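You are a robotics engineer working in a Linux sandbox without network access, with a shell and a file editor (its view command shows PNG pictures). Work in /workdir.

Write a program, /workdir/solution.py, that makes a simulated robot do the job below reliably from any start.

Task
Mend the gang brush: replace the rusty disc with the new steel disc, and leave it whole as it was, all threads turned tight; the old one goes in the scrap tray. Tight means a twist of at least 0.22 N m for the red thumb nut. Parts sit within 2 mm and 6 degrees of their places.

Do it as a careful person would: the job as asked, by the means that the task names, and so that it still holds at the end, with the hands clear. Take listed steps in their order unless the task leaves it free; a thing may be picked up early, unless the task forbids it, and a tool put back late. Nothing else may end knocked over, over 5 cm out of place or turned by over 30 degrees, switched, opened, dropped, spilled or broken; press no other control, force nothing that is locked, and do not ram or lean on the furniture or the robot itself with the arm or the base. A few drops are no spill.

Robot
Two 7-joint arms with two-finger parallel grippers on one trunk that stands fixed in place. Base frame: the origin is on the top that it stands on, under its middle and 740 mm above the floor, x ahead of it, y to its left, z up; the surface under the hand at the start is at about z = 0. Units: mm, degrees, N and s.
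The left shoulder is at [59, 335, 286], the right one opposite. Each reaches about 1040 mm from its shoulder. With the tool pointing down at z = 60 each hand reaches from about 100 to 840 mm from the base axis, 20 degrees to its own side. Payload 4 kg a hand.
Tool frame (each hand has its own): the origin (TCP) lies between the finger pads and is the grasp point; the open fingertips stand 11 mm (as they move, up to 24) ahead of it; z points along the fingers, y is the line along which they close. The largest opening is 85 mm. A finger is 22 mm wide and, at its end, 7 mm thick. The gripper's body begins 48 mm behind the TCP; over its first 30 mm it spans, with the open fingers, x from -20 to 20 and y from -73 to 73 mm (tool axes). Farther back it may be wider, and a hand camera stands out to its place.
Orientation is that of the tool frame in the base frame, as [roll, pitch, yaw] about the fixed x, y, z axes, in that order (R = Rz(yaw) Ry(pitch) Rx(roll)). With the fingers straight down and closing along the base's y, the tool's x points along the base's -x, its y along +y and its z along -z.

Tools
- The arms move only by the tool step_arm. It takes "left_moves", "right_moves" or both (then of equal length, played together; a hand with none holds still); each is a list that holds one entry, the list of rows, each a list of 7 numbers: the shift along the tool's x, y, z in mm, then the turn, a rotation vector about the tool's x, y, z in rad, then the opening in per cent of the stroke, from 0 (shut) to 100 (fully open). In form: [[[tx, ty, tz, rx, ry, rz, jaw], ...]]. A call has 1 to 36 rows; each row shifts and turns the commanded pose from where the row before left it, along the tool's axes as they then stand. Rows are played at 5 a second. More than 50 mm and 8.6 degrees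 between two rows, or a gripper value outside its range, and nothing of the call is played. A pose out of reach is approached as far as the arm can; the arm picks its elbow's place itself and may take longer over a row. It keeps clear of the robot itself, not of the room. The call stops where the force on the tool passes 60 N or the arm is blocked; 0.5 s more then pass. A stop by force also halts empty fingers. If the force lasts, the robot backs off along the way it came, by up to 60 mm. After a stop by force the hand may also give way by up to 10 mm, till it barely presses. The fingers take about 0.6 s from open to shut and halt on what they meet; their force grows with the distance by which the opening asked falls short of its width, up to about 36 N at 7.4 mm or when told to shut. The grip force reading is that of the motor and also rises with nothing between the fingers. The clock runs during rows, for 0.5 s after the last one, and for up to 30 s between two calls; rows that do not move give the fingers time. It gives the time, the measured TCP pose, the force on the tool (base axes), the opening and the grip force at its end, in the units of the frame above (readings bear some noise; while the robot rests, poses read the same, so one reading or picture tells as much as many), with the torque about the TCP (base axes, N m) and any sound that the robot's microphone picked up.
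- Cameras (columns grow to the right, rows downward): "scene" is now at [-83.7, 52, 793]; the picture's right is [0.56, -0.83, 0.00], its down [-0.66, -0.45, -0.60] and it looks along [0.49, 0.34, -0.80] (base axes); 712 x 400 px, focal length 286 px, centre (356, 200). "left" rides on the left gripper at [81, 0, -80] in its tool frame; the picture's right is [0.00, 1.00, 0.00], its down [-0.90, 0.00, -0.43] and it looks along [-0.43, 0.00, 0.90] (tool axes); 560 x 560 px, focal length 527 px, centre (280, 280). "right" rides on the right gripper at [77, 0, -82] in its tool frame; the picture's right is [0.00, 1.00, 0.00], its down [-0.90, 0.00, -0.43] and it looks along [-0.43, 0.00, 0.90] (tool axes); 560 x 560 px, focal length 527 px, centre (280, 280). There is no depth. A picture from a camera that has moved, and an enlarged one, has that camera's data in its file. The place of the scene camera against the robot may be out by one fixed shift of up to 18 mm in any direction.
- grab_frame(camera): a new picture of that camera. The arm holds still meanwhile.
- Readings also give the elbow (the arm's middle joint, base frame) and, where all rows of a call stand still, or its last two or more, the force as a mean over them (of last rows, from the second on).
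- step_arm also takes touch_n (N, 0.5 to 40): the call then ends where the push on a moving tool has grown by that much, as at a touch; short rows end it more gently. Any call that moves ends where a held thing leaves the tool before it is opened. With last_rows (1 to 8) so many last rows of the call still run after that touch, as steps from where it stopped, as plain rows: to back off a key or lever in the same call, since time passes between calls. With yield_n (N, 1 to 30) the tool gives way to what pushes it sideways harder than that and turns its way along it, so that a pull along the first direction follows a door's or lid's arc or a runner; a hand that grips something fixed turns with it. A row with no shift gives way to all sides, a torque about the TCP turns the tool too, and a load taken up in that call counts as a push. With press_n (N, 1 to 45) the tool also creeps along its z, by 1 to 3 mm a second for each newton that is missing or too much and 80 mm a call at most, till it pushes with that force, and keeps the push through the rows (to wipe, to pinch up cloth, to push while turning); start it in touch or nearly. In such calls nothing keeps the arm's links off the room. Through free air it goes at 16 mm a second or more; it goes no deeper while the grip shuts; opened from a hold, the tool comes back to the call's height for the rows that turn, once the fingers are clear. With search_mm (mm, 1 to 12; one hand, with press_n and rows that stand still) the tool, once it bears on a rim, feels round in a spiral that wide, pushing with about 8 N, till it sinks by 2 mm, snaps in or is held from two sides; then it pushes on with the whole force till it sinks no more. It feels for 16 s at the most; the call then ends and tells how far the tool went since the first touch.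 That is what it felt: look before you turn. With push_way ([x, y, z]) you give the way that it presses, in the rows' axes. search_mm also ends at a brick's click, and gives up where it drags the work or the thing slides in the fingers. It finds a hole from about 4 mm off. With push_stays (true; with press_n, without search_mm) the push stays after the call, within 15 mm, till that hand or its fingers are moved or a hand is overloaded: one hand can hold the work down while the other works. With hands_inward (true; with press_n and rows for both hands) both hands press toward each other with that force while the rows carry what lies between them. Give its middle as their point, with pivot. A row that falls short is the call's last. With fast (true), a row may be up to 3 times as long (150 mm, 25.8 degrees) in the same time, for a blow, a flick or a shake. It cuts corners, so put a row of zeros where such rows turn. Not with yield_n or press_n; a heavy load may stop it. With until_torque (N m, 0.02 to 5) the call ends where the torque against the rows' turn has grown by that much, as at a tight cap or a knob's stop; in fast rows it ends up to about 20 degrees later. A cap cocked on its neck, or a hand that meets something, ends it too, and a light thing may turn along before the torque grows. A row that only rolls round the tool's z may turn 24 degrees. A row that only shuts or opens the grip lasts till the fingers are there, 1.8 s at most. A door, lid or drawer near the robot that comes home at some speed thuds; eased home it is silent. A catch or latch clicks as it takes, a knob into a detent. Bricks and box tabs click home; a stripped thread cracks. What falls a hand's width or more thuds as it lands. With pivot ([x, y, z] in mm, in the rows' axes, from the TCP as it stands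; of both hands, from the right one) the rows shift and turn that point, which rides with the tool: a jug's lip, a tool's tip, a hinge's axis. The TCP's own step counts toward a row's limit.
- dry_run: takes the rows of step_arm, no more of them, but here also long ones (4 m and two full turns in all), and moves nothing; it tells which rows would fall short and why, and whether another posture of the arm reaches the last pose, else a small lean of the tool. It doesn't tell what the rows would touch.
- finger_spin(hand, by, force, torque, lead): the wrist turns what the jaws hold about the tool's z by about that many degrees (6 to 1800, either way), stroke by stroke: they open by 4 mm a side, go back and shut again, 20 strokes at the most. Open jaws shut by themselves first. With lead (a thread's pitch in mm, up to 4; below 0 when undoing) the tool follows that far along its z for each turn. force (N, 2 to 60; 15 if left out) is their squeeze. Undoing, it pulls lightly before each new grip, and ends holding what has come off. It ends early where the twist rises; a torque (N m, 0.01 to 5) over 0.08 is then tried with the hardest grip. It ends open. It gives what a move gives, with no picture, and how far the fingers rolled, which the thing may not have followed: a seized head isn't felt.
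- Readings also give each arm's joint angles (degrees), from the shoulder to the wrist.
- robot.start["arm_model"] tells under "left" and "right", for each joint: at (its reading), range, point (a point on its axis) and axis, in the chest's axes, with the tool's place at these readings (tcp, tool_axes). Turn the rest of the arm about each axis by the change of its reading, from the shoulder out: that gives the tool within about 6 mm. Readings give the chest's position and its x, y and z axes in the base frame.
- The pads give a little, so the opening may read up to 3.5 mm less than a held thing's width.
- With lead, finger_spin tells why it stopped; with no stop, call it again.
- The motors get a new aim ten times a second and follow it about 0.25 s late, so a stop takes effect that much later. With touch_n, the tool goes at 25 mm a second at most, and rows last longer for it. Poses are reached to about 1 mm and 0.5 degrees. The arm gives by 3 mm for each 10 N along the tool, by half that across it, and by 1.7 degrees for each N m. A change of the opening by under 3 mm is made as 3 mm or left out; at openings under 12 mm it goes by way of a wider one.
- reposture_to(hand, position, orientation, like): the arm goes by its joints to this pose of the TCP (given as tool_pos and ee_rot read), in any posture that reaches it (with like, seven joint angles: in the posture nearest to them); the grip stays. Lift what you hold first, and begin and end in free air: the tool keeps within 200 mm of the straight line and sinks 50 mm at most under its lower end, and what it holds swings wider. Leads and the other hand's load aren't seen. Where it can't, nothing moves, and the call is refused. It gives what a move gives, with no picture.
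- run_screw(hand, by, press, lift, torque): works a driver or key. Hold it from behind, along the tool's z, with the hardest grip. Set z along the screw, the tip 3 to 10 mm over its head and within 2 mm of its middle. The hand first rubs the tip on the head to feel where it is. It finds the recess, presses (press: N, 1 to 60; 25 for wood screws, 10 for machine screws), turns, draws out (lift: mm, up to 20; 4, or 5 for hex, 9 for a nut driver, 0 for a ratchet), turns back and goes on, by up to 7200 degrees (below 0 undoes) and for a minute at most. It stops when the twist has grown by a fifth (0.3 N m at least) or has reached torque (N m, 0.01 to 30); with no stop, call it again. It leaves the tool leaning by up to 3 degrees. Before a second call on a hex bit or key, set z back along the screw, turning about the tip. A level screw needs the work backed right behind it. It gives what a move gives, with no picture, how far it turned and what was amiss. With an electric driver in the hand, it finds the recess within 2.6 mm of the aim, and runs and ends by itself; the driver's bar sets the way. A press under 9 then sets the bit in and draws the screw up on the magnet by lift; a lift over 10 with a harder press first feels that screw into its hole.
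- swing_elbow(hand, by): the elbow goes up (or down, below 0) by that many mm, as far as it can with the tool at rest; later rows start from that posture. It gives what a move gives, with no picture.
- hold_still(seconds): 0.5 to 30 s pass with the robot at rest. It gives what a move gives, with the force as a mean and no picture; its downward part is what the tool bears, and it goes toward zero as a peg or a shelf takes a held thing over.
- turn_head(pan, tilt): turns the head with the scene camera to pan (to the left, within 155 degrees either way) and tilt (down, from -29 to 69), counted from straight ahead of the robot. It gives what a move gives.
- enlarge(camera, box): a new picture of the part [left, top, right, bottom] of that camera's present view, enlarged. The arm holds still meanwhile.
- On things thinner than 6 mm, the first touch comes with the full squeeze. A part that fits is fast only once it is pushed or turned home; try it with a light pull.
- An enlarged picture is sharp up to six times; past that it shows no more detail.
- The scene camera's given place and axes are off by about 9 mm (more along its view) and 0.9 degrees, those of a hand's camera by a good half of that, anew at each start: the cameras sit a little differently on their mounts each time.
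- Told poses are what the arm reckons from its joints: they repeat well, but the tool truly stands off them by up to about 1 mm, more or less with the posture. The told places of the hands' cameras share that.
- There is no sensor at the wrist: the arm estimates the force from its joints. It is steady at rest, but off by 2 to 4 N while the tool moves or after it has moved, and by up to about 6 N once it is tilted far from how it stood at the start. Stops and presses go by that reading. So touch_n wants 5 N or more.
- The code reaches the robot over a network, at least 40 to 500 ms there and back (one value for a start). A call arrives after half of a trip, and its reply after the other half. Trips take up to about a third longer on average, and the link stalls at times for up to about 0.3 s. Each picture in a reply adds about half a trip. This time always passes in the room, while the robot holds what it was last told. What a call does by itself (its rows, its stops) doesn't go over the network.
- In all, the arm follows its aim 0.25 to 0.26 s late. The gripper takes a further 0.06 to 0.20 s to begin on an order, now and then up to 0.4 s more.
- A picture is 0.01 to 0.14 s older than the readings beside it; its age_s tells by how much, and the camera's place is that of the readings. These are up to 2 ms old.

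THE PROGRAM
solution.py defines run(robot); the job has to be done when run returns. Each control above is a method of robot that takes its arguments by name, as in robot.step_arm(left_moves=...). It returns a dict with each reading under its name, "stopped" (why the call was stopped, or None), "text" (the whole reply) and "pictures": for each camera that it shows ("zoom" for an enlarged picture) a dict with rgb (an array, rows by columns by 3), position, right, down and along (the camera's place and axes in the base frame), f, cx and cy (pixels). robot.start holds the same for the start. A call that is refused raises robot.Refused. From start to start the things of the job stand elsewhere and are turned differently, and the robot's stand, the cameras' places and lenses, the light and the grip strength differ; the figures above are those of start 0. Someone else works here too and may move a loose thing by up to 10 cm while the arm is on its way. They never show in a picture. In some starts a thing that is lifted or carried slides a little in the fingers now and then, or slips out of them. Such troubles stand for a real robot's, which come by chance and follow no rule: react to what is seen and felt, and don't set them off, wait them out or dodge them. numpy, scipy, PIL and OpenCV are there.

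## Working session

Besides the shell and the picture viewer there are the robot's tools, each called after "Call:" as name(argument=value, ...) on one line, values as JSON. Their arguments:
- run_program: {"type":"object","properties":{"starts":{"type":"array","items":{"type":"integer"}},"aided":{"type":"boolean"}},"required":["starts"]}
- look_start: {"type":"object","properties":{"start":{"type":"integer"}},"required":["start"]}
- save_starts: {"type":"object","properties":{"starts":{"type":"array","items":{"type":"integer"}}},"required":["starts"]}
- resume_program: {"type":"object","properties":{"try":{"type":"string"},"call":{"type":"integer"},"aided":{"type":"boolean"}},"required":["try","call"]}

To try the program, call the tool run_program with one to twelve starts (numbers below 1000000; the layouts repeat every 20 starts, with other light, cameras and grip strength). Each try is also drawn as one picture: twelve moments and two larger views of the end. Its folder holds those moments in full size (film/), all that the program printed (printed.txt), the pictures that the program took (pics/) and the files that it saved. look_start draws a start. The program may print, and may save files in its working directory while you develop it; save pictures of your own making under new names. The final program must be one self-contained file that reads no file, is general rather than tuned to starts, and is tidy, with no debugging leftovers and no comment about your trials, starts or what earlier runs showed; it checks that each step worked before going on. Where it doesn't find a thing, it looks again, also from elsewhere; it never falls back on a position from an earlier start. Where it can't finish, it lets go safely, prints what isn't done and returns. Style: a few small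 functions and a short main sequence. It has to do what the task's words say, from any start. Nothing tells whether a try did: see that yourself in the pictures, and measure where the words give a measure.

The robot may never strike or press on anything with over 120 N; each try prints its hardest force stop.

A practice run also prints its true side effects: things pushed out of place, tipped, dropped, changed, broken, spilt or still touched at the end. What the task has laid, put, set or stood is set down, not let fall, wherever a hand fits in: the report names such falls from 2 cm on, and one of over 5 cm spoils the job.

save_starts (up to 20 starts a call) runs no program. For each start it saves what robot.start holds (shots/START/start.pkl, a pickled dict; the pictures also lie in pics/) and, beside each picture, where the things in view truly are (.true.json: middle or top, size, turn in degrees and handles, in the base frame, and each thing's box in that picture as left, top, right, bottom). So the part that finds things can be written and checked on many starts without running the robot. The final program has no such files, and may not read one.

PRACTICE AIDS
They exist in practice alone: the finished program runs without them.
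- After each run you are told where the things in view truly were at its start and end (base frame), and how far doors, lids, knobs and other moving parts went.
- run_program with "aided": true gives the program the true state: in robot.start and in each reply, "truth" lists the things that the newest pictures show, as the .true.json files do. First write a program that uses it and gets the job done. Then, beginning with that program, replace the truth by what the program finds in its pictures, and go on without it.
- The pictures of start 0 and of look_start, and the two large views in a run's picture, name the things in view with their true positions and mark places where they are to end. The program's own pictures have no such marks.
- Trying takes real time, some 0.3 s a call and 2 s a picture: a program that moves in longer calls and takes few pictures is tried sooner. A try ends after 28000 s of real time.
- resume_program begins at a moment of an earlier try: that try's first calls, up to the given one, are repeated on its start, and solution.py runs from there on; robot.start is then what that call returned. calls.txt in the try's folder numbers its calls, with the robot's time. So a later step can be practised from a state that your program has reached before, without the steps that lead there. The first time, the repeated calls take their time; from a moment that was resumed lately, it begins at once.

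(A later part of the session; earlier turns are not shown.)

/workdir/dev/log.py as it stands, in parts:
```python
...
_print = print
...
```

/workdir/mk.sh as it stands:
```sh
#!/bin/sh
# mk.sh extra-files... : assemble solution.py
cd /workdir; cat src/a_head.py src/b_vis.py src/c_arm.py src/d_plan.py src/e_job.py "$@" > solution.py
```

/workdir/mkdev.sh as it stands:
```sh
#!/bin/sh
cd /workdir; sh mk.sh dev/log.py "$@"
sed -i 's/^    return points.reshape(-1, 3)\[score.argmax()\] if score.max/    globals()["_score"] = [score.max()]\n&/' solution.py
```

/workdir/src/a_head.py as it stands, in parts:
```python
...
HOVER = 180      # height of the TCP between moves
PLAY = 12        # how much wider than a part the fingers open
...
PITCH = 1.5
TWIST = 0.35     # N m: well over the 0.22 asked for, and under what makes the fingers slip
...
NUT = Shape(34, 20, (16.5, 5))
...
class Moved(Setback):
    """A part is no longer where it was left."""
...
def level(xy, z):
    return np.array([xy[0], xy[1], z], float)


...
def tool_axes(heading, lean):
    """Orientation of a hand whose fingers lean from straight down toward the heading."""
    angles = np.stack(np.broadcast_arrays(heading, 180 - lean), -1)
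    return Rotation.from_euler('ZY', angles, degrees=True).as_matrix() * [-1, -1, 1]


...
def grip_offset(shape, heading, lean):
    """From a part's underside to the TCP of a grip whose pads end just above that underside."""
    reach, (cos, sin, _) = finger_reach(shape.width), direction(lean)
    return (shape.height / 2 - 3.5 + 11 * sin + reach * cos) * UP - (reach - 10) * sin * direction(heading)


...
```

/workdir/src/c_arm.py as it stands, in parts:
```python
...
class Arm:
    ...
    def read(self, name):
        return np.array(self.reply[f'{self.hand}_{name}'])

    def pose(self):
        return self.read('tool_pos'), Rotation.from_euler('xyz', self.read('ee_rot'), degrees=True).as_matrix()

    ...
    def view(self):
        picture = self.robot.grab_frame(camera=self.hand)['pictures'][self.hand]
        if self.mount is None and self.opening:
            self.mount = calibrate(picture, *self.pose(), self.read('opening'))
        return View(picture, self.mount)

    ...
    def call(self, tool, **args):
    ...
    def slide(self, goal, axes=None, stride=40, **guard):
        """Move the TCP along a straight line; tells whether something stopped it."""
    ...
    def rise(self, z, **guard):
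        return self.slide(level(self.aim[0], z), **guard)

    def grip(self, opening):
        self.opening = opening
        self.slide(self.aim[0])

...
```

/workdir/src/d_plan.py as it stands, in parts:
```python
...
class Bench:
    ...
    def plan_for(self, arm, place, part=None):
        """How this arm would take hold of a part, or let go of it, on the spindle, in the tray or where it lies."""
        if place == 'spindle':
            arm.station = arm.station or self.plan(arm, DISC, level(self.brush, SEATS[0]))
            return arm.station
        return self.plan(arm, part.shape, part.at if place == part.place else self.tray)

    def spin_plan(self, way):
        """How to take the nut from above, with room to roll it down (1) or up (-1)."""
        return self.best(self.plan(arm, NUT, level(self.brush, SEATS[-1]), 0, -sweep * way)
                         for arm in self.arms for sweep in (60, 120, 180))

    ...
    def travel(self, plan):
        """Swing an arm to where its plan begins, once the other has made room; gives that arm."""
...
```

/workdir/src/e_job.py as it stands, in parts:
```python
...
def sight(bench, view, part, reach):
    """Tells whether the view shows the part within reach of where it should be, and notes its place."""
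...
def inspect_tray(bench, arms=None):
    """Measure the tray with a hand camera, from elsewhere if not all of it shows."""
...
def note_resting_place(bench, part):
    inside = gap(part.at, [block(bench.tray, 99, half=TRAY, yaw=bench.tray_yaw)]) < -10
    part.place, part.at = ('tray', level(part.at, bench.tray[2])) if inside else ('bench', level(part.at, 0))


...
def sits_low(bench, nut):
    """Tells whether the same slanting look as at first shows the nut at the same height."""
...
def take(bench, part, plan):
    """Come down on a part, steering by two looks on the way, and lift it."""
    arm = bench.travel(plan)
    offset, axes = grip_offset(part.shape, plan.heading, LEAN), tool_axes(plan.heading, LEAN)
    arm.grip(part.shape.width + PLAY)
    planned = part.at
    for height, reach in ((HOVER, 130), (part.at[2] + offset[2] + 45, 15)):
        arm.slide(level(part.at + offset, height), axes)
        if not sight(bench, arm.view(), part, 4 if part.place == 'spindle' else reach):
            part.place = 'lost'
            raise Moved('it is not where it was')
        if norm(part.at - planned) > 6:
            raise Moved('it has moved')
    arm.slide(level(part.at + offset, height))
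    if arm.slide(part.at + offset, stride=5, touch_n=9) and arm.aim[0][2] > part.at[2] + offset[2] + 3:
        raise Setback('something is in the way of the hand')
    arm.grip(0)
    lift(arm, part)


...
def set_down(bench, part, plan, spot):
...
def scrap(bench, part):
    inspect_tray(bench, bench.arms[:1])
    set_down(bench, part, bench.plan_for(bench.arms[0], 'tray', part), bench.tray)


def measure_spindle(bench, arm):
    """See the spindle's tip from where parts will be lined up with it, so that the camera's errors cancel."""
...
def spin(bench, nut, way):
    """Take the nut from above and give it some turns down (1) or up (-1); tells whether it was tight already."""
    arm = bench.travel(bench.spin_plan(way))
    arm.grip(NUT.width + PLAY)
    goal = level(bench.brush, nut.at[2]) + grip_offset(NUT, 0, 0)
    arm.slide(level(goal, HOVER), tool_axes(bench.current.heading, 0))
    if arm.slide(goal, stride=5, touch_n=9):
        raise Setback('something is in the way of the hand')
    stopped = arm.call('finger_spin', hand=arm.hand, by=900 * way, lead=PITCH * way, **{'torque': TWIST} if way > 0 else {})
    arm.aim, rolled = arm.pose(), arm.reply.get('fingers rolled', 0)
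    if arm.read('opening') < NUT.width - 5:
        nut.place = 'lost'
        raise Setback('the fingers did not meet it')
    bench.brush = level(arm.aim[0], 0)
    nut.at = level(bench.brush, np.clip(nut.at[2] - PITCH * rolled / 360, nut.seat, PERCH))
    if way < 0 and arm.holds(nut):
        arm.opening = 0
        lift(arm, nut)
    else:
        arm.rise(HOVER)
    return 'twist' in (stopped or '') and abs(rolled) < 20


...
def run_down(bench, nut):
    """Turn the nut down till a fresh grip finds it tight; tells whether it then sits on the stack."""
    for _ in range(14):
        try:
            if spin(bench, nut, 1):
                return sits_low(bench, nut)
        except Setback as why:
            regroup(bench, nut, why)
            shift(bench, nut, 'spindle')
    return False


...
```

View /tmp/m.png

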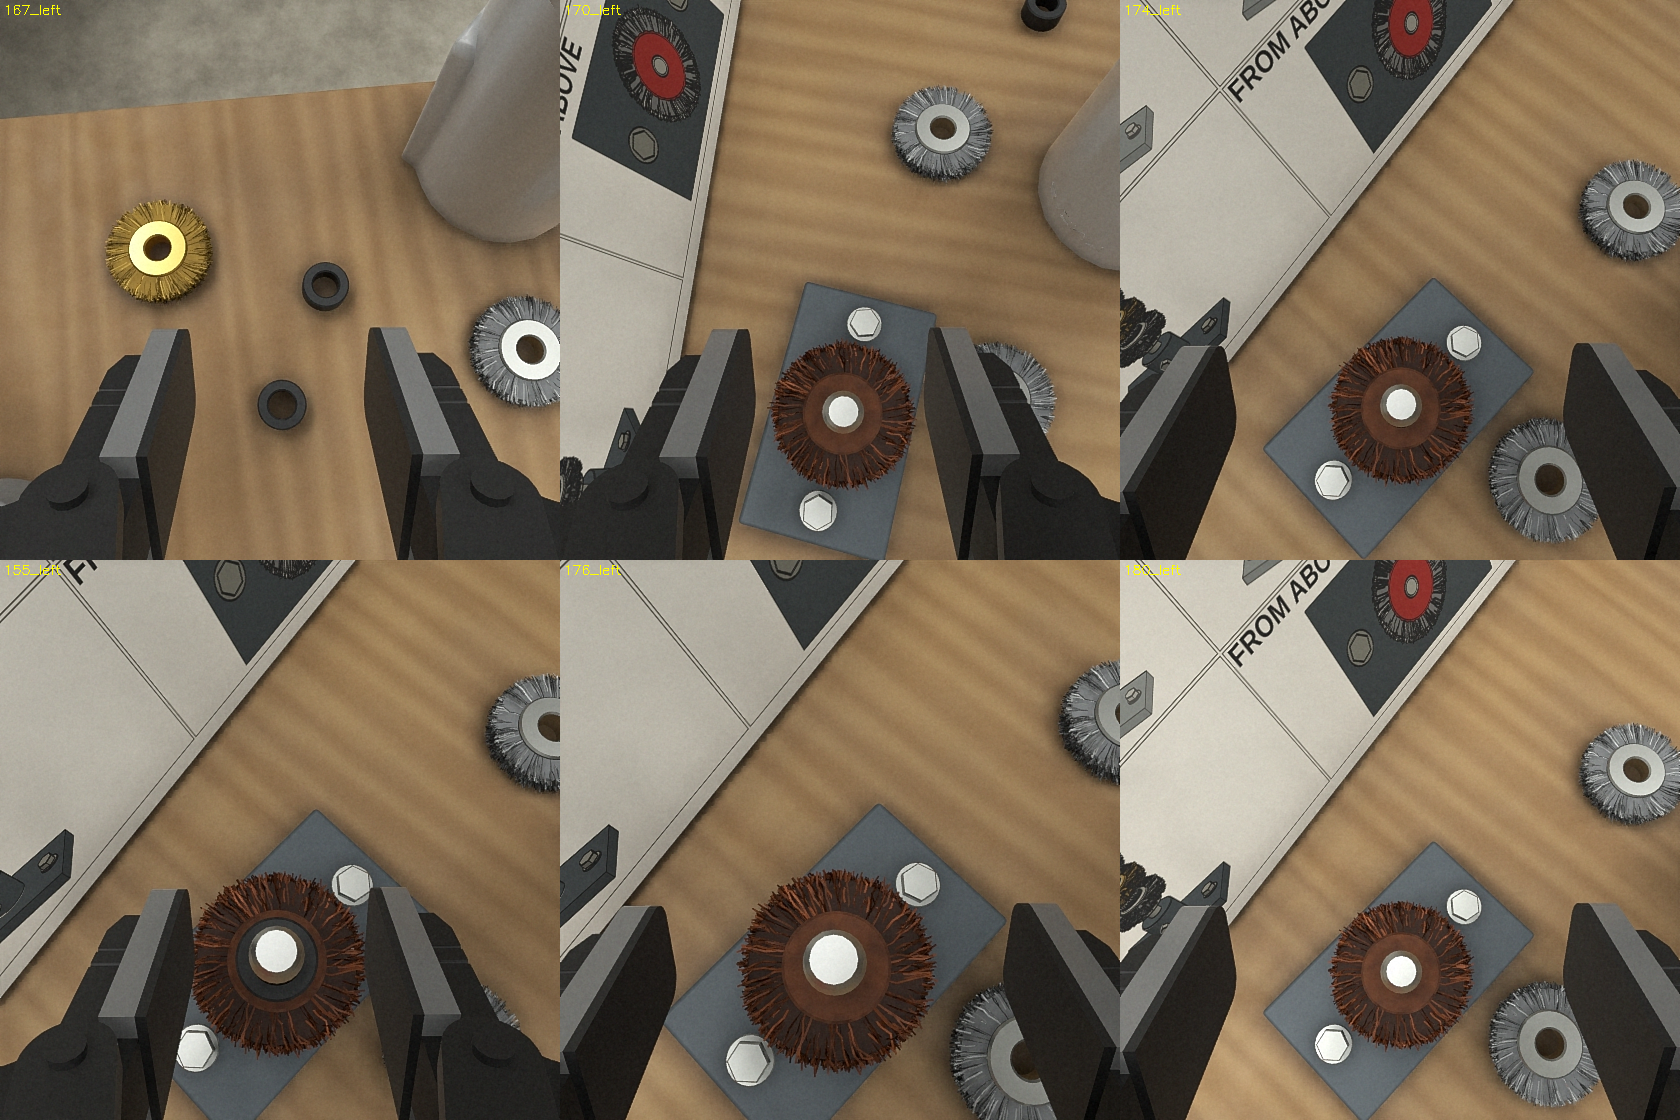

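```bash
cd /workdir && python - <<'EOF'
import re
p='src/e_job.py'; s=open(p).read()
s=s.replace("""    planned = part.at
    for height, reach in ((HOVER, 130), (part.at[2] + offset[2] + 45, 15)):
        arm.slide(level(part.at + offset, height), axes)
        if not sight(bench, arm.view(), part, 4 if part.place == 'spindle' else reach):
            part.place = 'lost'
            raise Moved('it is not where it was')
""","""    planned = part.at
    for height, reach in ((HOVER, 130), (part.at[2] + offset[2] + 45, 15)):
        arm.slide(level(part.at + offset, height), axes)
        if part.place == 'spindle':
            sight(bench, arm.view(), part, 3)
        elif not sight(bench, arm.view(), part, reach):
            part.place = 'lost'
            raise Moved('it is not where it was')
""")
s=s.replace("""    set_down(bench, part, bench.plan_for(bench.arms[0], 'tray', part), bench.tray)
""","""    set_down(bench, part, bench.plan_for(bench.arms[0], 'tray', part), bench.tray)
    inspect_tray(bench)
    note_resting_place(bench, part)
""")
s=s.replace("tells whether it was tight already.","tells whether that made it tight.")
s=s.replace("""    stopped = arm.call('finger_spin', hand=arm.hand, by=900 * way, lead=PITCH * way, **{'torque': TWIST} if way > 0 else {})
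""","""    limit = {'torque': TWIST} if way > 0 else {}
    stopped = arm.call('finger_spin', hand=arm.hand, by=900 * way, lead=PITCH * way, force=25, **limit)
""")
s=s.replace("return 'twist' in (stopped or '') and abs(rolled) < 20","return 'rose to the torque' in (stopped or '')")
s=s.replace('''    """Turn the nut down till a fresh grip finds it tight; tells whether it then sits on the stack."""
    for _ in range(14):
        try:
            if spin(bench, nut, 1):
                return sits_low(bench, nut)
''','''    """Turn the nut down till two grips in a row find it tight; tells whether it then sits on the stack."""
    tight = 0
    for _ in range(14):
        try:
            tight = tight + 1 if spin(bench, nut, 1) else 0
            if tight == 2:
                return sits_low(bench, nut)
''')
open(p,'w').write(s)
EOF
cat > dev/post.py <<'EOF'

_withdraw = withdraw
def withdraw(bench):
    nut = bench.parts[0]
    arm = bench.travel(bench.spin_plan(-1))
    arm.grip(NUT.width + PLAY)
    goal = level(bench.brush, nut.seat) + grip_offset(NUT, 0, 0)
    arm.slide(level(goal, HOVER), tool_axes(bench.current.heading, 0))
    arm.slide(goal, stride=5, touch_n=9)
    arm.grip(0)
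    out = []
    for i in range(30):
        arm.call('step_arm', **{f'{arm.hand}_moves': [[[0, 0, 0, 0, 0, -np.radians(1 if i else 0), 0]]]})
        out.append(round(float(arm.read('torque')[2]), 2))
    _print('undo torque by degree', out)
    arm.opening = NUT.width + PLAY; arm.aim = arm.pose(); arm.grip(NUT.width + PLAY); arm.rise(HOVER)
    _withdraw(bench)
EOF
sh mkdev.sh dev/post.py && python -c "import solution" && rm -f log.txt
```

```text
(no output)
```

Call:
run_program(starts=[3,10,13,14,15,17], aided=true)

```text
start 3: the program ran to its end; ended at 1072 s after 471 calls; force stops 0; side effects: none; picture: runs/020_start3/film.png
truly, at the start (base frame, mm): steel disc middle [291.0, 542.0, 6.0], turned -66.0 degrees; brass disc middle [325.0, 424.0, 82.0], turned -135.0 degrees; steel disc middle [325.0, 424.0, 106.0], turned -135.0 degrees; red thumb nut middle [325.0, 424.0, 122.0], turned -135.0 degrees; rusty disc middle [325.0, 424.0, 58.0], turned -135.0 degrees; scrap top [431.0, 601.0, 4.0], turned -135.0 degrees; leaflet middle [447.0, 195.0, 133.0], turned -127.0 degrees; scrap tray middle [431.0, 601.0, 15.0], turned -135.0 degrees; seal carton middle [615.0, 785.0, 10.0], turned -51.0 degrees; brass impeller middle [700.0, 700.0, 9.0], turned -135.0 degrees
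truly, at the end (base frame, mm): steel disc middle [326.0, 424.0, 58.0], turned -136.0 degrees; brass disc middle [325.0, 424.0, 82.0], turned -135.0 degrees; steel disc middle [325.0, 425.0, 106.0], turned -134.0 degrees; red thumb nut middle [325.0, 424.0, 122.0], turned -73.0 degrees; rusty disc middle [430.0, 602.0, 10.0], turned -105.0 degrees; scrap top [431.0, 601.0, 4.0], turned -135.0 degrees
truly, parts that move: brown mailer right inner wall turns from 90 (shut) to 0 (open) degrees: 0 at the start, 0 to 0 on the way, 0 at the end; brown mailer right wall top turns from 90 (shut) to 0 (open) degrees: 0 at the start, 0 to 0 on the way, 0 at the end; brown mailer right back ear turns from 90 (shut) to 0 (open) degrees: 0 at the start, 0 to 0 on the way, 0 at the end; brown mailer right outer wall turns from 90 (shut) to 0 (open) degrees: -0 at the start, -0 to -0 on the way, -0 at the end; brown mailer right lid wing turns from 90 (shut) to 0 (open) degrees: 0 at the start, 0 to 0 on the way, 0 at the end; brown mailer right front ear turns from 90 (shut) to 0 (open) degrees: -0 at the start, -0 to -0 on the way, -0 at the end
The brush is mended.
undo torque by degree [-0.08, -0.13, -0.07, -0.01, -0.02, -0.2, 0.13, -0.07, -0.18, -0.15, -0.15, -0.04, -0.03, -0.12, -0.04, -0.07, -0.02, -0.1, -0.11, -0.06, -0.01, 0.05, -0.04, 0.01, -0.06, -0.03, 0.08, 0.09, 0.03, 0.05]

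start 10: the program ran to its end; ended at 1113 s after 414 calls; force stops 0; side effects: none; picture: runs/020_start10/film.png
truly, at the start (base frame, mm): brass disc middle [255.0, 354.0, 82.0], turned -135.0 degrees; steel disc middle [255.0, 354.0, 106.0], turned -135.0 degrees; red thumb nut middle [255.0, 354.0, 122.0], turned -135.0 degrees; rusty disc middle [255.0, 354.0, 58.0], turned -135.0 degrees; scrap top [361.0, 530.0, 4.0], turned -135.0 degrees; scrap tray middle [361.0, 530.0, 15.0], turned -135.0 degrees; brass impeller middle [629.0, 629.0, 9.0], turned -135.0 degrees; seal carton middle [544.0, 714.0, 10.0], turned -51.0 degrees; leaflet middle [555.0, 210.0, 133.0], turned -136.0 degrees; brown mailer right inner wall middle [649.0, 773.0, 2.0], turned to 0.0 degrees (shut 90.0, open 0.0); brown mailer right wall top middle [673.0, 798.0, 2.0], turned to 0.0 degrees (shut 90.0, open 0.0)
truly, at the end (base frame, mm): steel disc middle [255.0, 354.0, 58.0], turned -103.0 degrees; brass disc middle [255.0, 354.0, 82.0], turned -134.0 degrees; steel disc middle [254.0, 354.0, 106.0], turned -131.0 degrees; red thumb nut middle [255.0, 354.0, 122.0], turned -8.0 degrees; rusty disc middle [360.0, 530.0, 10.0], turned -125.0 degrees; scrap top [361.0, 530.0, 4.0], turned -135.0 degrees
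truly, parts that move: brown mailer right inner wall turns from 90 (shut) to 0 (open) degrees: 0 at the start, 0 to 0 on the way, 0 at the end; brown mailer right wall top turns from 90 (shut) to 0 (open) degrees: 0 at the start, 0 to 0 on the way, 0 at the end; brown mailer right outer wall turns from 90 (shut) to 0 (open) degrees: -0 at the start, -0 to -0 on the way, -0 at the end; brown mailer right back ear turns from 90 (shut) to 0 (open) degrees: 0 at the start, 0 to 0 on the way, 0 at the end; brown mailer right lid wing turns from 90 (shut) to 0 (open) degrees: 0 at the start, 0 to 0 on the way, 0 at the end; brown mailer right front ear turns from 90 (shut) to 0 (open) degrees: -0 at the start, -0 to -0 on the way, -0 at the end
grey disc: the fingers do not hold it
The brush is mended.
undo torque by degree [0.16, -0.36, -0.3, -0.24, -0.23, -0.01, -0.09, -0.1, -0.11, -0.22, -0.1, -0.11, -0.13, -0.06, -0.13, -0.12, -0.11, -0.09, -0.13, -0.12, -0.18, -0.12, -0.13, -0.07, -0.04, -0.06, -0.09, -0.06, -0.08, -0.06]

start 13: the program ran to its end; ended at 1204 s after 651 calls; force stops 0; side effects: none; picture: runs/020_start13/film.png
truly, at the start (base frame, mm): steel disc middle [236.0, 475.0, 6.0], turned 19.0 degrees; brass disc middle [255.0, 354.0, 82.0], turned -135.0 degrees; steel disc middle [255.0, 354.0, 106.0], turned -135.0 degrees; red thumb nut middle [255.0, 354.0, 122.0], turned -135.0 degrees; rusty disc middle [255.0, 354.0, 58.0], turned -135.0 degrees; scrap top [361.0, 530.0, 4.0], turned -135.0 degrees; leaflet middle [467.0, 225.0, 133.0], turned -134.0 degrees; scrap tray middle [361.0, 530.0, 15.0], turned -135.0 degrees; brass impeller middle [629.0, 629.0, 9.0], turned -135.0 degrees; seal carton middle [544.0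, 714.0, 10.0], turned -51.0 degrees
truly, at the end (base frame, mm): 
truly, parts that move: brown mailer right inner wall turns from 90 (shut) to 0 (open) degrees: 0 at the start, 0 to 0 on the way, 0 at the end; brown mailer right wall top turns from 90 (shut) to 0 (open) degrees: 0 at the start, 0 to 0 on the way, 0 at the end; brown mailer right outer wall turns from 90 (shut) to 0 (open) degrees: -0 at the start, -0 to -0 on the way, -0 at the end; brown mailer right front ear turns from 90 (shut) to 0 (open) degrees: -0 at the start, -0 to -0 on the way, -0 at the end; brown mailer right back ear turns from 90 (shut) to 0 (open) degrees: 0 at the start, 0 to 0 on the way, 0 at the end; brown mailer right lid wing turns from 90 (shut) to 0 (open) degrees: 0 at the start, 0 to 0 on the way, 0 at the end
grey spacer: stopped (left hand): the held thing left the tool; the commanded pose is now the measured one
brass disc: it did not come down on its place
brass disc: it did not come down on its place
brass disc: it did not come down on its place
brass disc: it did not come down on its place
brass disc: it did not come down on its place
brass disc: it did not come down on its place
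brass disc: it did not come down on its place
brass disc: stopped (left hand): the held thing left the tool; the commanded pose is now the measured one
brass disc: it did not come down on its place
Not done: the brass disc did not get to the spindle. nut: bench; new disc: spindle; grey disc: bench; grey spacer: bench; brass disc: hand; grey spacer: spindle; rusty disc: tray;
undo torque by degree [0.02, -0.03, -0.08, -0.04, -0.01, -0.03, -0.07, -0.11, -0.09, -0.08, -0.01, -0.02, -0.03, -0.02, -0.06, 0.0, -0.01, 0.0, 0.04, 0.01, -0.02, 0.04, 0.05, 0.02, 0.06, 0.09, 0.07, 0.09, 0.01, 0.0]

start 14: the program ran to its end; ended at 1187 s after 454 calls; force stops 0; side effects: none; picture: runs/020_start14/film.png
truly, at the start (base frame, mm): steel disc middle [95.0, 208.0, 6.0], turned -98.0 degrees; brass disc middle [184.0, 283.0, 82.0], turned -135.0 degrees; steel disc middle [184.0, 283.0, 106.0], turned -135.0 degrees; red thumb nut middle [184.0, 283.0, 122.0], turned -135.0 degrees; rusty disc middle [184.0, 283.0, 58.0], turned -135.0 degrees; scrap top [290.0, 460.0, 4.0], turned -135.0 degrees; leaflet middle [395.0, 196.0, 133.0], turned -150.0 degrees; scrap tray middle [290.0, 460.0, 15.0], turned -135.0 degrees; seal carton middle [474.0, 643.0, 10.0], turned -51.0 degrees; brass impeller middle [559.0, 559.0, 9.0], turned -135.0 degrees
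truly, at the end (base frame, mm): steel disc middle [184.0, 283.0, 58.0], turned -38.0 degrees; brass disc middle [184.0, 283.0, 82.0], turned -81.0 degrees; steel disc middle [184.0, 283.0, 106.0], turned -133.0 degrees; red thumb nut middle [184.0, 283.0, 122.0], turned -9.0 degrees; rusty disc middle [289.0, 461.0, 10.0], turned 145.0 degrees; scrap top [290.0, 460.0, 4.0], turned -135.0 degrees
truly, parts that move: brown mailer right inner wall turns from 90 (shut) to 0 (open) degrees: 0 at the start, 0 to 0 on the way, 0 at the end; brown mailer right wall top turns from 90 (shut) to 0 (open) degrees: 0 at the start, 0 to 0 on the way, 0 at the end
brass disc: it is not where it was
The brush is mended.
undo torque by degree [0.25, 0.02, -0.12, -0.11, -0.19, -0.24, -0.19, -0.22, -0.24, -0.16, -0.16, -0.2, -0.28, -0.2, -0.16, -0.17, -0.15, -0.11, -0.1, -0.03, -0.13, -0.06, 0.04, 0.0, -0.05, -0.02, 0.01, 0.01, -0.09, 0.05]

start 15: the program ran to its end; ended at 1378 s after 448 calls; force stops 0; side effects: none; picture: runs/020_start15/film.png
truly, at the start (base frame, mm): steel disc middle [44.0, 140.0, 6.0], turned 71.0 degrees; brass disc middle [148.0, 247.0, 82.0], turned -135.0 degrees; steel disc middle [148.0, 247.0, 106.0], turned -135.0 degrees; red thumb nut middle [148.0, 247.0, 122.0], turned -135.0 degrees; rusty disc middle [148.0, 247.0, 58.0], turned -135.0 degrees; scrap top [255.0, 424.0, 4.0], turned -135.0 degrees; leaflet middle [340.0, 6.0, 133.0], turned -136.0 degrees; brass impeller middle [523.0, 523.0, 9.0], turned -135.0 degrees; seal carton middle [438.0, 608.0, 10.0], turned -51.0 degrees; scrap tray middle [255.0, 424.0, 15.0], turned -135.0 degrees
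truly, at the end (base frame, mm): steel disc middle [148.0, 247.0, 58.0], turned 42.0 degrees; brass disc middle [149.0, 247.0, 82.0], turned -129.0 degrees; steel disc middle [149.0, 248.0, 106.0], turned -132.0 degrees; red thumb nut middle [148.0, 247.0, 122.0], turned -29.0 degrees; rusty disc middle [254.0, 424.0, 10.0], turned -144.0 degrees; scrap top [255.0, 424.0, 4.0], turned -135.0 degrees
truly, parts that move: brown mailer right inner wall turns from 90 (shut) to 0 (open) degrees: 0 at the start, 0 to 0 on the way, 0 at the end; brown mailer right wall top turns from 90 (shut) to 0 (open) degrees: 0 at the start, 0 to 0 on the way, 0 at the end; brown mailer right outer wall turns from 90 (shut) to 0 (open) degrees: -0 at the start, -0 to -0 on the way, -0 at the end
nut: the fingers do not hold it
nut: the fingers do not hold it
The brush is mended.
undo torque by degree [0.32, 0.01, -0.18, -0.28, -0.33, -0.24, -0.37, -0.42, -0.47, -0.25, -0.2, -0.37, -0.21, -0.29, -0.31, -0.18, -0.15, -0.1, -0.15, -0.1, -0.06, 0.02, -0.01, 0.0, -0.02, -0.04, -0.05, -0.05, -0.05, -0.05]

start 17: the program ran to its end; ended at 963 s after 388 calls; force stops 0; side effects: none; picture: runs/020_start17/film.png
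truly, at the start (base frame, mm): brass disc middle [255.0, 354.0, 82.0], turned -135.0 degrees; steel disc middle [255.0, 354.0, 106.0], turned -135.0 degrees; red thumb nut middle [255.0, 354.0, 122.0], turned -135.0 degrees; rusty disc middle [255.0, 354.0, 58.0], turned -135.0 degrees; scrap top [361.0, 530.0, 4.0], turned -135.0 degrees; leaflet middle [471.0, 233.0, 133.0], turned -153.0 degrees; scrap tray middle [361.0, 530.0, 15.0], turned -135.0 degrees; seal carton middle [544.0, 714.0, 10.0], turned -51.0 degrees; brass impeller middle [629.0, 629.0, 9.0], turned -135.0 degrees
truly, at the end (base frame, mm): steel disc middle [255.0, 354.0, 58.0], turned -136.0 degrees; brass disc middle [254.0, 353.0, 82.0], turned -136.0 degrees; steel disc middle [255.0, 353.0, 106.0], turned -138.0 degrees; red thumb nut middle [255.0, 354.0, 122.0], turned -78.0 degrees; rusty disc middle [361.0, 531.0, 10.0], turned -95.0 degrees; scrap top [361.0, 530.0, 4.0], turned -135.0 degrees
truly, parts that move: brown mailer right inner wall turns from 90 (shut) to 0 (open) degrees: 0 at the start, 0 to 0 on the way, 0 at the end; brown mailer right back ear turns from 90 (shut) to 0 (open) degrees: 0 at the start, 0 to 0 on the way, 0 at the end; brown mailer right outer wall turns from 90 (shut) to 0 (open) degrees: -0 at the start, -0 to -0 on the way, -0 at the end; brown mailer right lid wing turns from 90 (shut) to 0 (open) degrees: 0 at the start, 0 to 0 on the way, 0 at the end; brown mailer right front ear turns from 90 (shut) to 0 (open) degrees: -0 at the start, -0 to -0 on the way, -0 at the end
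The brush is mended.
undo torque by degree [0.24, -0.34, -0.43, -0.45, -0.53, -0.67, -0.56, -0.54, -0.24, -0.34, -0.49, -0.29, -0.38, -0.33, -0.25, -0.2, -0.26, -0.31, -0.16, -0.02, 0.0, -0.14, -0.1, -0.13, -0.18, -0.24, -0.25, -0.18, -0.24, -0.12]
```

```bash
cd /workdir && ls runs dev; for s in 3 10 14 15 17; do echo == $s; grep -E "fing .*run_down" runs/020_start$s/log.txt | cut -c1-230; done
```

```text
dev:
cal.py
e1.py
e10.py
e2.py
e3.py
e4.py
e5.py
e6.py
e7.py
e8.py
e9.py
g1.py
g2.py
kin.py
lay.py
lib.py
log.py
mont.py
p1.py
p2.py
post.py
r1.py
scores.py
show.sh
st1.py
t1.py
t2.py
t3.py
t4.py
t5.py
t6.py
t7.py
v1.py
v2.py
v3.py
x1.py

runs:
002_start1
003_start1
004_start1
005_start1
006_start1
007_start1
008_start1
009_start1
010_start1
011_start1
012_start0
012_start1
012_start11
013_start2
013_start4
013_start5
014_start0
014_start10
014_start12
014_start14
014_start15
014_start17
014_start5
014_start6
015_start2
016_start2
017_start0
017_start1
017_start15
017_start2
018_start1
019_start0
019_start1
019_start12
019_start2
019_start5
019_start6
020_start10
020_start13
020_start14
020_start15
020_start17
020_start3
== 3
401 861.1 (1172) fing l fasten>run_down>spin [325.  424.3 146.2] F [-0.7  0.  -0.2] o 48.7 q [-33  12 -15 129   5  40  54] rolled 900.0 6
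407 934.9 (1271) fing l fasten>run_down>spin [325.4 424.1 143.4] F [-0.1 -1.   0.3] o 50.7 q [-76  47 -91 128  54  65 156] rolled 900.0 6
416 986.2 (1350) fing l fasten>run_down>spin [325.2 424.3 141.8] F [ 0.5  0.2 -1.5] o 50.1 q [-76  45 -89 128  52  64 138] rolled 372.0 4 STOP the twist at the wrist rose to the torque asked for
425 1013.3 (1384) fing l fasten>run_down>spin [324.8 424.1 141.7] F [ 0.1 -0.9  0.4] o 50.1 q [-20  12   0 130   0  38  46] rolled 2.0 2 STOP the twist at the wrist rose to the torque asked for
== 10
345 869.5 (1077) fing l fasten>run_down>spin [254.6 353.5 147.1] F [-1.  -0.1  2.4] o 50.8 q [ -5   1   2 142   0  38  57] rolled 900.0 6
352 950.2 (1177) fing l fasten>run_down>spin [254.7 353.8 143. ] F [-0.6  1.8  0.1] o 50.8 q [-10   1  -2 143   0  36 107] rolled 900.0 6
360 1003.3 (1243) fing l fasten>run_down>spin [254.7 354.  141.5] F [ 0.2 -1.6  1.2] o 50.0 q [-11   2  -4 142   0  36  88] rolled 386.0 4 STOP the twist at the wrist rose to the torque asked for
368 1034.3 (1279) fing l fasten>run_down>spin [254.6 353.6 141.8] F [ 1.  -1.1 -0.3] o 50.8 q [ -8   2   0 143   0  36 -60] rolled 2.0 2 STOP the twist at the wrist rose to the torque asked for
== 14
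386 963.0 (1288) fing r fasten>run_down>spin [184.  282.8 146. ] F [ 1.2 -1.  -1.2] o 49.1 q [  87   52   22   57  -18   74 -148] rolled 900.0 6
393 1040.9 (1391) fing r fasten>run_down>spin [183.9 282.1 142. ] F [ 1.3  0.1 -1. ] o 50.0 q [  89   52   25   58  -21   74 -167] rolled 860.0 6
400 1099.2 (1471) fing r fasten>run_down>spin [184.6 282.7 141.2] F [ 2.  -0.7 -1.6] o 50.0 q [ 79  51   1  57   0  72 -61] rolled 430.0 5 STOP the twist at the wrist rose to the torque asked for
406 1120.2 (1502) fing r fasten>run_down>spin [184.9 282.7 141.7] F [ 1.5 -1.4  0.1] o 50.0 q [ 80  51   5  58  -4  72 -62] rolled 22.0 2 STOP the twist at the wrist rose to the torque asked for
== 15
373 1043.0 (1282) fing r fasten>run_down>spin [148.6 247.6 150.1] F [-0.9 -1.   1.1] o 50.8 q [  93   46   25   69  -20   69 -158] rolled 570.0 8
380 1123.7 (1371) fing r fasten>run_down>spin [148.5 247.4 146.4] F [1.2 0.1 0.4] o 50.8 q [  84   45    7   69   -6   67 -166] rolled 550.0 8
387 1203.3 (1459) fing r fasten>run_down>spin [148.4 247.6 143.3] F [-0.1 -0.3  1.2] o 49.2 q [  93   46   25   70  -20   68 -158] rolled 550.0 8
394 1290.7 (1563) fing r fasten>run_down>spin [148.5 247.2 139.9] F [ 0.  -1.7 -0.6] o 48.8 q [  87   46   13   70  -10   66 -109] rolled 510.0 9 STOP the twist at the wrist rose to the torque asked for
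400 1312.9 (1590) fing r fasten>run_down>spin [148.6 247.7 141.7] F [ 0.1 -0.4  0. ] o 51.3 q [ 83  45   3  69  -3  66 -57] rolled 11.0 2 STOP the twist at the wrist rose to the torque asked for
== 17
321 749.4 (1040) fing l fasten>run_down>spin [254.8 353.7 147.8] F [ 2.3  1.  -3. ] o 48.8 q [ -7   1   1 141   0  38   8] rolled 900.0 6
327 819.6 (1136) fing l fasten>run_down>spin [254.7 353.5 142.2] F [-0.5  3.3  0.7] o 48.8 q [ -9   2  -2 142   0  36 147] rolled 860.0 6
334 875.4 (1219) fing l fasten>run_down>spin [254.8 353.9 141.3] F [1.  0.9 0.2] o 50.0 q [ -7   2   0 143   0  36  57] rolled 406.0 5 STOP the twist at the wrist rose to the torque asked for
340 894.6 (1255) fing l fasten>run_down>spin [254.5 354.  141.6] F [ 0.7  0.4 -1.1] o 50.0 q [ -8   2  -1 143   0  36  62] rolled 11.0 2 STOP the twist at the wrist rose to the torque asked for
```

```bash
cd /workdir && grep -l -i -E "torque|tq" runs/00*/printed.txt runs/01[0-6]*/printed.txt | while read f; do echo $f $(wc -l < $f); done
```

```text
runs/004_start1/printed.txt 75
runs/011_start1/printed.txt 45
runs/012_start0/printed.txt 27
runs/012_start1/printed.txt 28
runs/012_start11/printed.txt 28
runs/013_start2/printed.txt 8
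runs/013_start4/printed.txt 8
runs/013_start5/printed.txt 8
```

```bash
cd /workdir && cut -c1-260 runs/011_start1/printed.txt | head -50; echo; cut -c1-400 runs/012_start1/printed.txt; echo; cut -c1-400 runs/013_start2/printed.txt;  cat runs/012_start1/solution.py | tail -40
```

```text
step_a r 191.2  [183.6, 282.5, 149.2] [179.9, 0.1, 104.7] F [0.3, 0.5, 1.3] T [-0.09, 0.14, 0.19] o 45.6 0.0 q [70.9, 52.1, -18.6, 56.3, 15.4, 73.7, 17.7] 0.8s
     !! right hand out of reach, approached as far as the arm can: row 2 (row 2: the arm would meet the other arm; short by 0.0 mm and 16.0 degrees)
step_a r 194.0  [183.0, 283.1, 148.6] [-179.7, 0.1, -14.8] F [-0.5, -0.7, 0.4] T [0.15, -0.05, 0.11] o 34.1 18.1 q [102.4, 61.3, 65.7, 58.9, -53.5, 86.3, -65.7] 2.7s
    [([184.0, 283.0, 130.0], -165.0, 0)]
step_a r 199.7  [183.2, 282.8, 148.2] [-179.8, 0.1, -14.4] F [0.7, -1.7, 1.9] T [0.28, 0.06, 0.07] o 34.1 18.6 q [101.5, 60.1, 61.9, 58.8, -50.4, 84.7, -66.6] 2.4s
step_a r 205.3  [183.5, 282.8, 147.3] [-179.7, 0.2, -14.3] F [-0.2, -1.4, 0.5] T [0.24, -0.1, 0.06] o 34.1 17.9 q [100.5, 58.8, 58.2, 58.9, -47.4, 83.0, -67.6] 3.2s
step_a r 210.4 row 3 (right hand): the torque grew by the amount [183.6, 283.1, 147.8] [-179.9, -0.1, 76.7] F [-0.4, 1.0, 1.8] T [-0.17, -0.11, 0.11] o 34.1 18.9 q [73.9, 51.3, -10.8, 56.7, 8.8, 72.7, -6.7] 2.1s
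    [([184.0, 283.0, 129.0], -71.0, 0)]
hold_s r 212.2  [183.6, 283.1, 147.8] [-180.0, -0.1, 76.7] F [-0.5, 0.7, 1.3] T [-0.2, -0.11, 0.11] o 34.1 18.5 q [73.9, 51.3, -10.8, 56.6, 8.8, 72.7, -6.7] 1.2s
step_a r 215.4 row 3 (right hand): the torque grew by the amount [183.5, 282.9, 147.6] [-179.8, 0.1, 87.9] F [-0.2, 1.2, 0.0] T [-0.25, -0.08, 0.01] o 34.1 18.3 q [70.2, 52.5, -20.0, 56.1, 16.2, 73.8, 0.5] 1.6s
    [([184.0, 283.0, 129.0], -88.0, 0)]
hold_s r 217.2  [183.5, 282.8, 147.6] [-179.8, 0.0, 87.8] F [-1.1, 0.5, 0.3] T [-0.24, -0.1, 0.02] o 34.1 19.0 q [70.2, 52.5, -20.0, 56.3, 16.2, 73.7, 0.4] 1.3s
step_a r 222.2 row 6 (right hand): the torque grew by the amount [183.4, 282.7, 147.4] [-179.7, 0.4, 11.1] F [-1.1, -0.6, 0.2] T [0.18, -0.09, 0.27] o 32.9 15.7 q [92.5, 53.1, 34.8, 58.2, -28.6, 76.1, -51.4] 3.5s
    [([184.0, 283.0, 129.0], 177.0, 0)]
hold_s r 224.0  [183.5, 282.7, 147.4] [-179.7, 0.5, 11.1] F [-1.2, -0.4, 0.6] T [0.19, -0.07, 0.28] o 32.9 15.4 q [92.5, 53.1, 34.7, 58.1, -28.6, 76.1, -51.4] 1.4s
step_a r 228.8  [184.0, 282.6, 147.9] [-179.5, 0.7, -12.3] F [0.4, -1.7, 3.5] T [-0.02, 0.06, 0.01] o 32.9 17.7 q [97.1, 55.5, 47.4, 59.1, -39.0, 78.9, -69.2] 2.5s
    [([184.0, 283.0, 128.0], 62.0, 0)]
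step_a r 234.1  [184.1, 282.6, 146.8] [-179.6, 0.8, -12.4] F [2.0, 0.3, 0.3] T [-0.07, 0.26, 0.28] o 32.9 15.8 q [95.8, 54.8, 43.9, 59.0, -36.3, 77.9, -70.7] 2.6s
step_a r 239.3  [183.8, 282.5, 146.5] [-179.6, 0.6, -12.6] F [0.0, -0.8, 1.7] T [-0.09, -0.12, 0.22] o 32.9 15.3 q [94.5, 53.9, 39.8, 58.8, -32.8, 76.8, -72.7] 2.9s
step_a r 244.9  [183.9, 282.7, 146.0] [-179.7, 0.8, -12.1] F [-1.0, 0.0, 0.6] T [-0.06, -0.08, 0.13] o 32.9 15.5 q [92.9, 53.2, 35.8, 58.7, -29.7, 75.7, -73.8] 2.9s
    [([184.0, 283.0, 127.0], 64.0, 0)]
step_a r 249.9 row 3 (right hand): the torque grew by the amount [184.0, 282.9, 145.6] [-179.2, -0.1, 72.0] F [0.9, 0.1, 0.8] T [0.05, 0.24, 0.08] o 33.2 16.1 q [66.6, 53.8, -28.6, 56.6, 22.9, 74.1, -18.9] 3.0s
    [([184.0, 283.0, 127.0], 29.0, 0)]
hold_s r 251.7  [184.0, 282.9, 145.6] [-179.3, -0.1, 72.0] F [0.7, 0.0, 0.4] T [0.06, 0.23, 0.1] o 33.2 15.5 q [66.6, 53.8, -28.6, 56.6, 22.9, 74.2, -18.9] 2.2s
step_a r 255.9 row 6 (right hand): the torque grew by the amount [184.2, 282.4, 145.5] [-179.4, 1.1, -2.8] F [-1.3, 0.0, -0.3] T [-0.05, -0.09, 0.07] o 32.9 15.2 q [88.4, 51.5, 24.9, 58.7, -21.4, 73.4, -68.8] 3.6s
    [([184.0, 283.0, 126.0], -79.0, 0)]
hold_s r 257.7  [184.2, 282.4, 145.5] [-179.5, 1.2, -2.7] F [-1.2, 0.7, -0.2] T [-0.09, -0.08, 0.07] o 32.9 15.2 q [88.3, 51.6, 24.8, 58.5, -21.4, 73.6, -68.8] 2.3s
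step_a r 263.0  [183.8, 282.3, 145.2] [-179.2, 1.4, -9.0] F [-0.1, -0.7, 0.4] T [0.06, 0.04, 0.02] o 33.2 17.7 q [90.6, 52.0, 30.4, 59.3, -26.1, 74.0, -72.3] 3.3s
    [([184.0, 283.0, 126.0], 160.0, 0)]
step_a r 267.8 row 4 (right hand): the torque grew by the amount [184.1, 282.6, 144.9] [-178.7, -0.4, 83.2] F [-1.2, -0.2, 1.0] T [-0.11, -0.25, 0.22] o 33.2 17.3 q [61.9, 56.7, -41.6, 56.7, 33.5, 76.5, -13.1] 1.8s
    [([184.0, 283.0, 126.0], 130.0, 0)]
hold_s r 269.6  [184.1, 282.6, 144.9] [-178.7, -0.4, 83.4] F [-1.6, -0.2, 0.9] T [-0.16, -0.25, 0.23] o 33.2 17.8 q [61.8, 56.8, -41.7, 56.7, 33.6, 76.6, -12.9] 2.1s
step_a r 274.1 row 6 (right hand): the torque grew by the amount [184.6, 282.4, 144.9] [-179.2, 1.6, -8.1] F [0.0, 0.1, 1.8] T [-0.09, 0.23, 0.27] o 33.2 14.5 q [87.7, 51.2, 23.6, 59.1, -20.9, 72.8, -74.2] 3.9s
    [([184.0, 283.0, 125.0], 9.0, 0)]
hold_s r 275.9  [184.6, 282.4, 144.9] [-179.2, 1.5, -8.0] F [-0.7, 0.3, 2.0] T [-0.1, 0.24, 0.27] o 33.2 14.4 q [87.7, 51.2, 23.6, 59.1, -20.8, 72.8, -74.2] 2.1s
step_a r 280.4 row 3 (right hand): the torque grew by the amount [184.0, 281.9, 144.4] [-178.3, -0.7, 81.5] F [-0.5, -0.8, 0.5] T [0.04, 0.1, 0.15] o 33.2 15.9 q [59.7, 58.1, -47.4, 57.3, 38.2, 77.4, -17.1] 2.6s
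    [([184.0, 283.0, 125.0], -23.0, 0)]
hold_s r 282.1  [184.0, 281.9, 144.4] [-178.3, -0.7, 81.6] F [-0.5, -0.1, 0.7] T [0.08, 0.04, 0.14] o 33.2 16.0 q [59.7, 58.1, -47.4, 57.4, 38.2, 77.4, -17.1] 1.9s
step_a r 283.4  [183.9, 281.9, 144.4] [-178.3, -0.7, 81.6] F [0.0, -0.2, 0.4] T [0.09, 0.14, 0.18] o 46.5 0.2 q [59.7, 58.1, -47.4, 57.4, 38.2, 77.4, -17.1] 1.4s
step_a r 284.2  [183.8, 281.9, 144.3] [-178.3, -0.7, 80.1] F [-0.1, 0.7, 0.9] T [-0.09, 0.14, 0.29] o 46.5 0.0 q [59.8, 58.0, -47.1, 57.5, 38.0, 77.2, -18.5] 0.7s
    [([184.0, 283.0, 125.0], -23.0, 0)]
finger r 292.2  [184.1, 282.4, 144.2] [-179.1, 1.7, -9.8] F [-0.7, -0.5, 1.4] T [0.05, 0.0, 0.27] o 49.9 0.0 q [71.5, 51.1, -14.2, 58.5, 9.9, 70.6, -93.5] 10.0s
     !! fingers rolled: 90.0
     !! strokes: 2
    [([184.0, 283.0, 125.0], -114.0, 0)]

repost l 7.9  [-213.4, 604.0, 391.0] [179.9, 0.3, -135.0] F [0.4, -2.3, 1.1] T [0.17, 0.2, 0.0] o 85.2 0.0 q [-129.4, 9.7, 7.4, 80.4, -1.5, 89.9, -88.3] 9.6s
repost r 19.3  [184.4, 283.0, 229.7] [179.8, 0.0, 20.1] F [0.0, 0.2, 0.2] T [0.14, 0.0, 0.01] o 85.2 0.1 q [78.4, 48.1, -0.1, 46.9, 0.1, 85.1, -58.4] 11.8s
repost r 23.1  [184.0, 283.0, 174.8] [179.9, -0.1, -40.1] F [-0.6, -0.1, 1.5] T [0.26, -0.15, 0.12] o 85.2 0.1 q [79.3, 49.6, 2.0, 54.1, -1.6, 76.5, -117.7] 5.1s
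step_a r 24.5  [184.0, 282.6, 140.2] [179.9, -0.1, -40.1] F [-0.4, 0.6, -0.2] T [0.12, 0.1, 0.17] o 51.1 0.1 q [79.3, 51.1, 2.1, 57.6, -1.7, 71.5, -117.6] 1.4s
step_a r 26.2  [183.9, 282.6, 140.5] [179.8, -0.1, -40.1] F [-0.7, -0.3, 1.1] T [0.12, 0.04, 0.13] o 33.5 31.8 q [79.3, 51.1, 2.0, 57.4, -1.7, 71.7, -117.6] 4.3s
repost r 33.0  [183.6, 283.5, 140.9] [179.9, -0.1, 80.1] F [0.4, 0.7, -0.1] T [-0.11, 0.12, 0.19] o 33.5 31.8 q [77.5, 51.1, -2.4, 57.4, 2.1, 71.4, 0.4] 20.5s
step_a r 34.0  [183.6, 283.5, 140.9] [179.9, -0.1, 80.1] F [-0.2, 0.8, -0.1] T [-0.14, 0.06, 0.21] o 50.8 0.0 q [77.5, 51.1, -2.4, 57.4, 2.1, 71.4, 0.4] 1.8s
repost r 40.8  [184.0, 283.5, 140.2] [-179.9, 0.0, -40.1] F [-0.2, 0.4, 0.5] T [0.0, -0.05, 0.28] o 50.8 0.0 q [79.4, 51.0, 2.3, 57.7, -1.9, 71.2, -117.5] 7.1s
    [([184.0, 283.0, 122.0], -15.0, 0)]
step_a r 42.2  [183.5, 282.9, 140.3] [-180.0, 0.0, -40.0] F [-0.8, -1.4, 0.9] T [0.12, 0.05, 0.24] o 33.5 31.8 q [79.4, 51.0, 2.3, 57.6, -1.9, 71.4, -117.4] 2.4s
repost r 49.0  [183.6, 282.9, 140.8] [-180.0, 0.2, 80.1] F [-2.5, -1.7, 0.4] T [-0.06, 0.01, 0.05] o 33.5 32.1 q [77.5, 51.3, -2.2, 57.2, 1.8, 71.8, 0.6] 22.1s
step_a r 50.0  [184.0, 283.0, 141.3] [-180.0, 0.1, 80.1] F [-0.1, -0.2, -0.2] T [0.17, 0.02, -0.13] o 51.5 0.0 q [77.5, 51.2, -2.3, 57.1, 1.8, 71.8, 0.6] 2.1s
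repost r 56.8  [184.0, 283.1, 141.1] [-179.8, -0.1, -40.0] F [-0.2, 0.8, -0.4] T [0.0, -0.02, 0.21] o 51.5 0.0 q [79.3, 50.9, 1.8, 57.7, -1.3, 71.2, -117.7] 7.5s
    [([184.0, 283.0, 123.0], 105.0, 0)]
step_a r 58.7  [183.8, 282.7, 141.2] [-179.9, -0.1, -40.0] F [-0.6, 0.7, -0.5] T [0.0, -0.02, 0.21] o 33.5 31.3 q [79.3, 50.9, 1.8, 57.6, -1.3, 71.4, -117.7] 4.5s
repost r 65.5  [183.7, 283.1, 141.7] [-180.0, 0.0, 80.1] F [-0.1, -0.1, 0.6] T [0.02, 0.18, 0.11] o 33.5 31.0 q [77.5, 51.1, -2.3, 57.3, 1.8, 71.6, 0.6] 19.8s
step_a r 66.5  [183.7, 283.2, 141.8] [-180.0, 0.0, 80.1] F [-0.1, 0.2, -1.0] T [0.11, 0.03, 0.06] o 51.5 0.0 q [77.5, 51.1, -2.3, 57.3, 1.8, 71.6, 0.6] 2.4s
repost r 70.3  [184.0, 283.2, 141.6] [-179.8, 0.1, 20.1] F [-0.3, -0.4, 0.1] T [0.12, 0.03, 0.14] o 51.5 0.1 q [78.3, 51.0, -0.1, 57.6, -0.1, 71.4, -58.3] 3.8s
    [([184.0, 283.0, 123.0], -135.0, 0)]
finger r 89.5  [184.2, 282.8, 141.8] [-179.5, 0.0, 19.9] F [0.1, -0.1, 0.1] T [0.0, 0.01, 0.06] o 50.5 0.1 q [78.1, 50.7, -0.4, 58.0, 0.1, 70.9, -58.5] 38.1s
     !! fingers rolled: -120.0
     !! strokes: 2
    [([184.0, 283.0, 124.0], -15.0, 0)]
finger r 156.2 t the wrist rose to the torque asked for [183.0, 282.1, 140.9] [-179.7, -0.1, 44.3] F [-1.0, 0.6, 0.0] T [-0.28, 0.0, 0.18] o 49.9 0.0 q [75.2, 51.0, -7.5, 58.1, 6.0, 70.9, -37.7] 121.0s
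     !! fingers rolled: 502.0
     !! strokes: 8
    [([184.0, 283.0, 122.0], -152.0, 0)]
293.06985545158386

([(122.0, -75.0)], ['time_s: 16.9', 'fingers rolled: -60.0', 'strokes: 1'], ['stopped', 'text', 'time_s', 'chest position', 'chest axes', 'head pan, tilt', 'fingers rolled', 'strokes', 'truth', 'pictures'])
(0.1, [(122.0, -127.0)], 'the twist at the wrist rose to the torque asked for', 48.0, None, 32.4)
(0.22, [(122.0, -143.0)], 'the twist at the wrist rose to the torque asked for', 1.0, None, 45.2)
(0.35, [(122.0, -152.0)], 'the twist at the wrist rose to the torque asked for', 1.0, None, 57.8)
(0.5, [(122.0, -157.0)], None, 120.0, None, 67.8)
(0.7, [(122.0, -157.0)], None, 120.0, None, 78.8)
(1.0, [(122.0, -158.0)], None, 120.0, None, 98.9)
(1.5, [(122.0, -158.0)], None, 120.0, None, 115.6)
        s.point,s.tcp,s.axes=m['point']+chest,m['tcp']+chest,np.array(m['tool_axes']).T
        s.straight,s.R0=s.forward(np.zeros(7))
    def forward(s,q):
        R,t,joints=np.eye(3),np.zeros(3),[]
        for i in range(7):
            turn=Rot.from_rotvec(np.multiply.outer(q[...,i]-s.at[i],s.axis[i]),degrees=True).as_matrix()
            joints.append(R@s.point[i]+t)
            R=R@turn; t=joints[-1]-R@s.point[i]
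        return np.stack(np.broadcast_arrays(*joints,R@s.tcp+t),-2),R@s.axes
    def postures(s,p,R):
        foot,shoulder,_,elbow,_,wrist,_,tcp=s.straight
        a,b,side=elbow[2]-shoulder[2],wrist[2]-elbow[2],wrist[1]-foot[1]
        x,y,z=(p-(tcp-wrist)[2]*R[...,2]-[*foot[:2],shoulder[2]]).T
        out=np.sqrt(np.maximum(x*x+y*y-side*side,0))
        swing=np.arctan2(y,x)-np.arctan2(side,out)
        bend=np.arccos(np.clip((out*out+z*z-a*a-b*b)/(2*a*b),-1,1))
        tilt=np.arctan2(out,z)-np.arctan2(b*np.sin(bend),a+b*np.cos(bend))
        rest=(Rot.from_euler('ZY',np.stack([swing,tilt+bend],-1)).inv()*Rot.from_matrix(R@s.R0.T)).as_euler('ZYZ')
        way=s.axis[0,2]
        q=np.degrees(np.stack([np.column_stack([swing*way,tilt,0*x,bend,(rest+flip)*[-way,sign,-way]]) for flip,sign in ((0,1),([np.pi,0,np.pi],-1))]))
        return (q+180)%360-180
def run(robot):
    b=Bot(robot); b.showq=True; t0=time.time()
    c=np.array([x['centre'] for x in robot.start['truth'] if 'nut' in x['name']][0]); c[2]=0
    h='left' if c[0]>240 else 'right'; k=Chain(robot.start,h)
    if h=='right':
        kl=Kin(robot.start,'left'); q=np.array([-135,10,0,80,0,90,-90.]); p,R,_,_=kl.fk(q); b.repo('left',p,R,q)
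        b.go(h,[((371,58,380),None)],quiet=True)
    mid=7 if h=='left' else 20
    def pic(name='nut'):
        t=b.call('grab_frame',camera=h,quiet=True)
        print('   ',[(x['centre'],x['yaw'],x['tilt']) for x in t['truth'] if name in x['name']])
    def to(z,hd):
        R=frame(hd,0); p=c+[0,0,z]; return b.repo(h,p,R,k.postures(p[None],R[None])[0,0])
    to(230,mid); to(175,mid-60); b.go(h,[(c+[0,0,140],None)],jaw=60); z=140
    for i in range(3):
        b.grip(h,0); z+=.5; to(z,mid+60); b.grip(h,60); to(z,mid-60 if i<2 else mid); pic()
    b.call('finger_spin',hand=h,by=-120,lead=-1.5); pic()
    b.call('finger_spin',hand=h,by=720,torque=.35,lead=1.5); pic()
    print(time.time()-t0)
```

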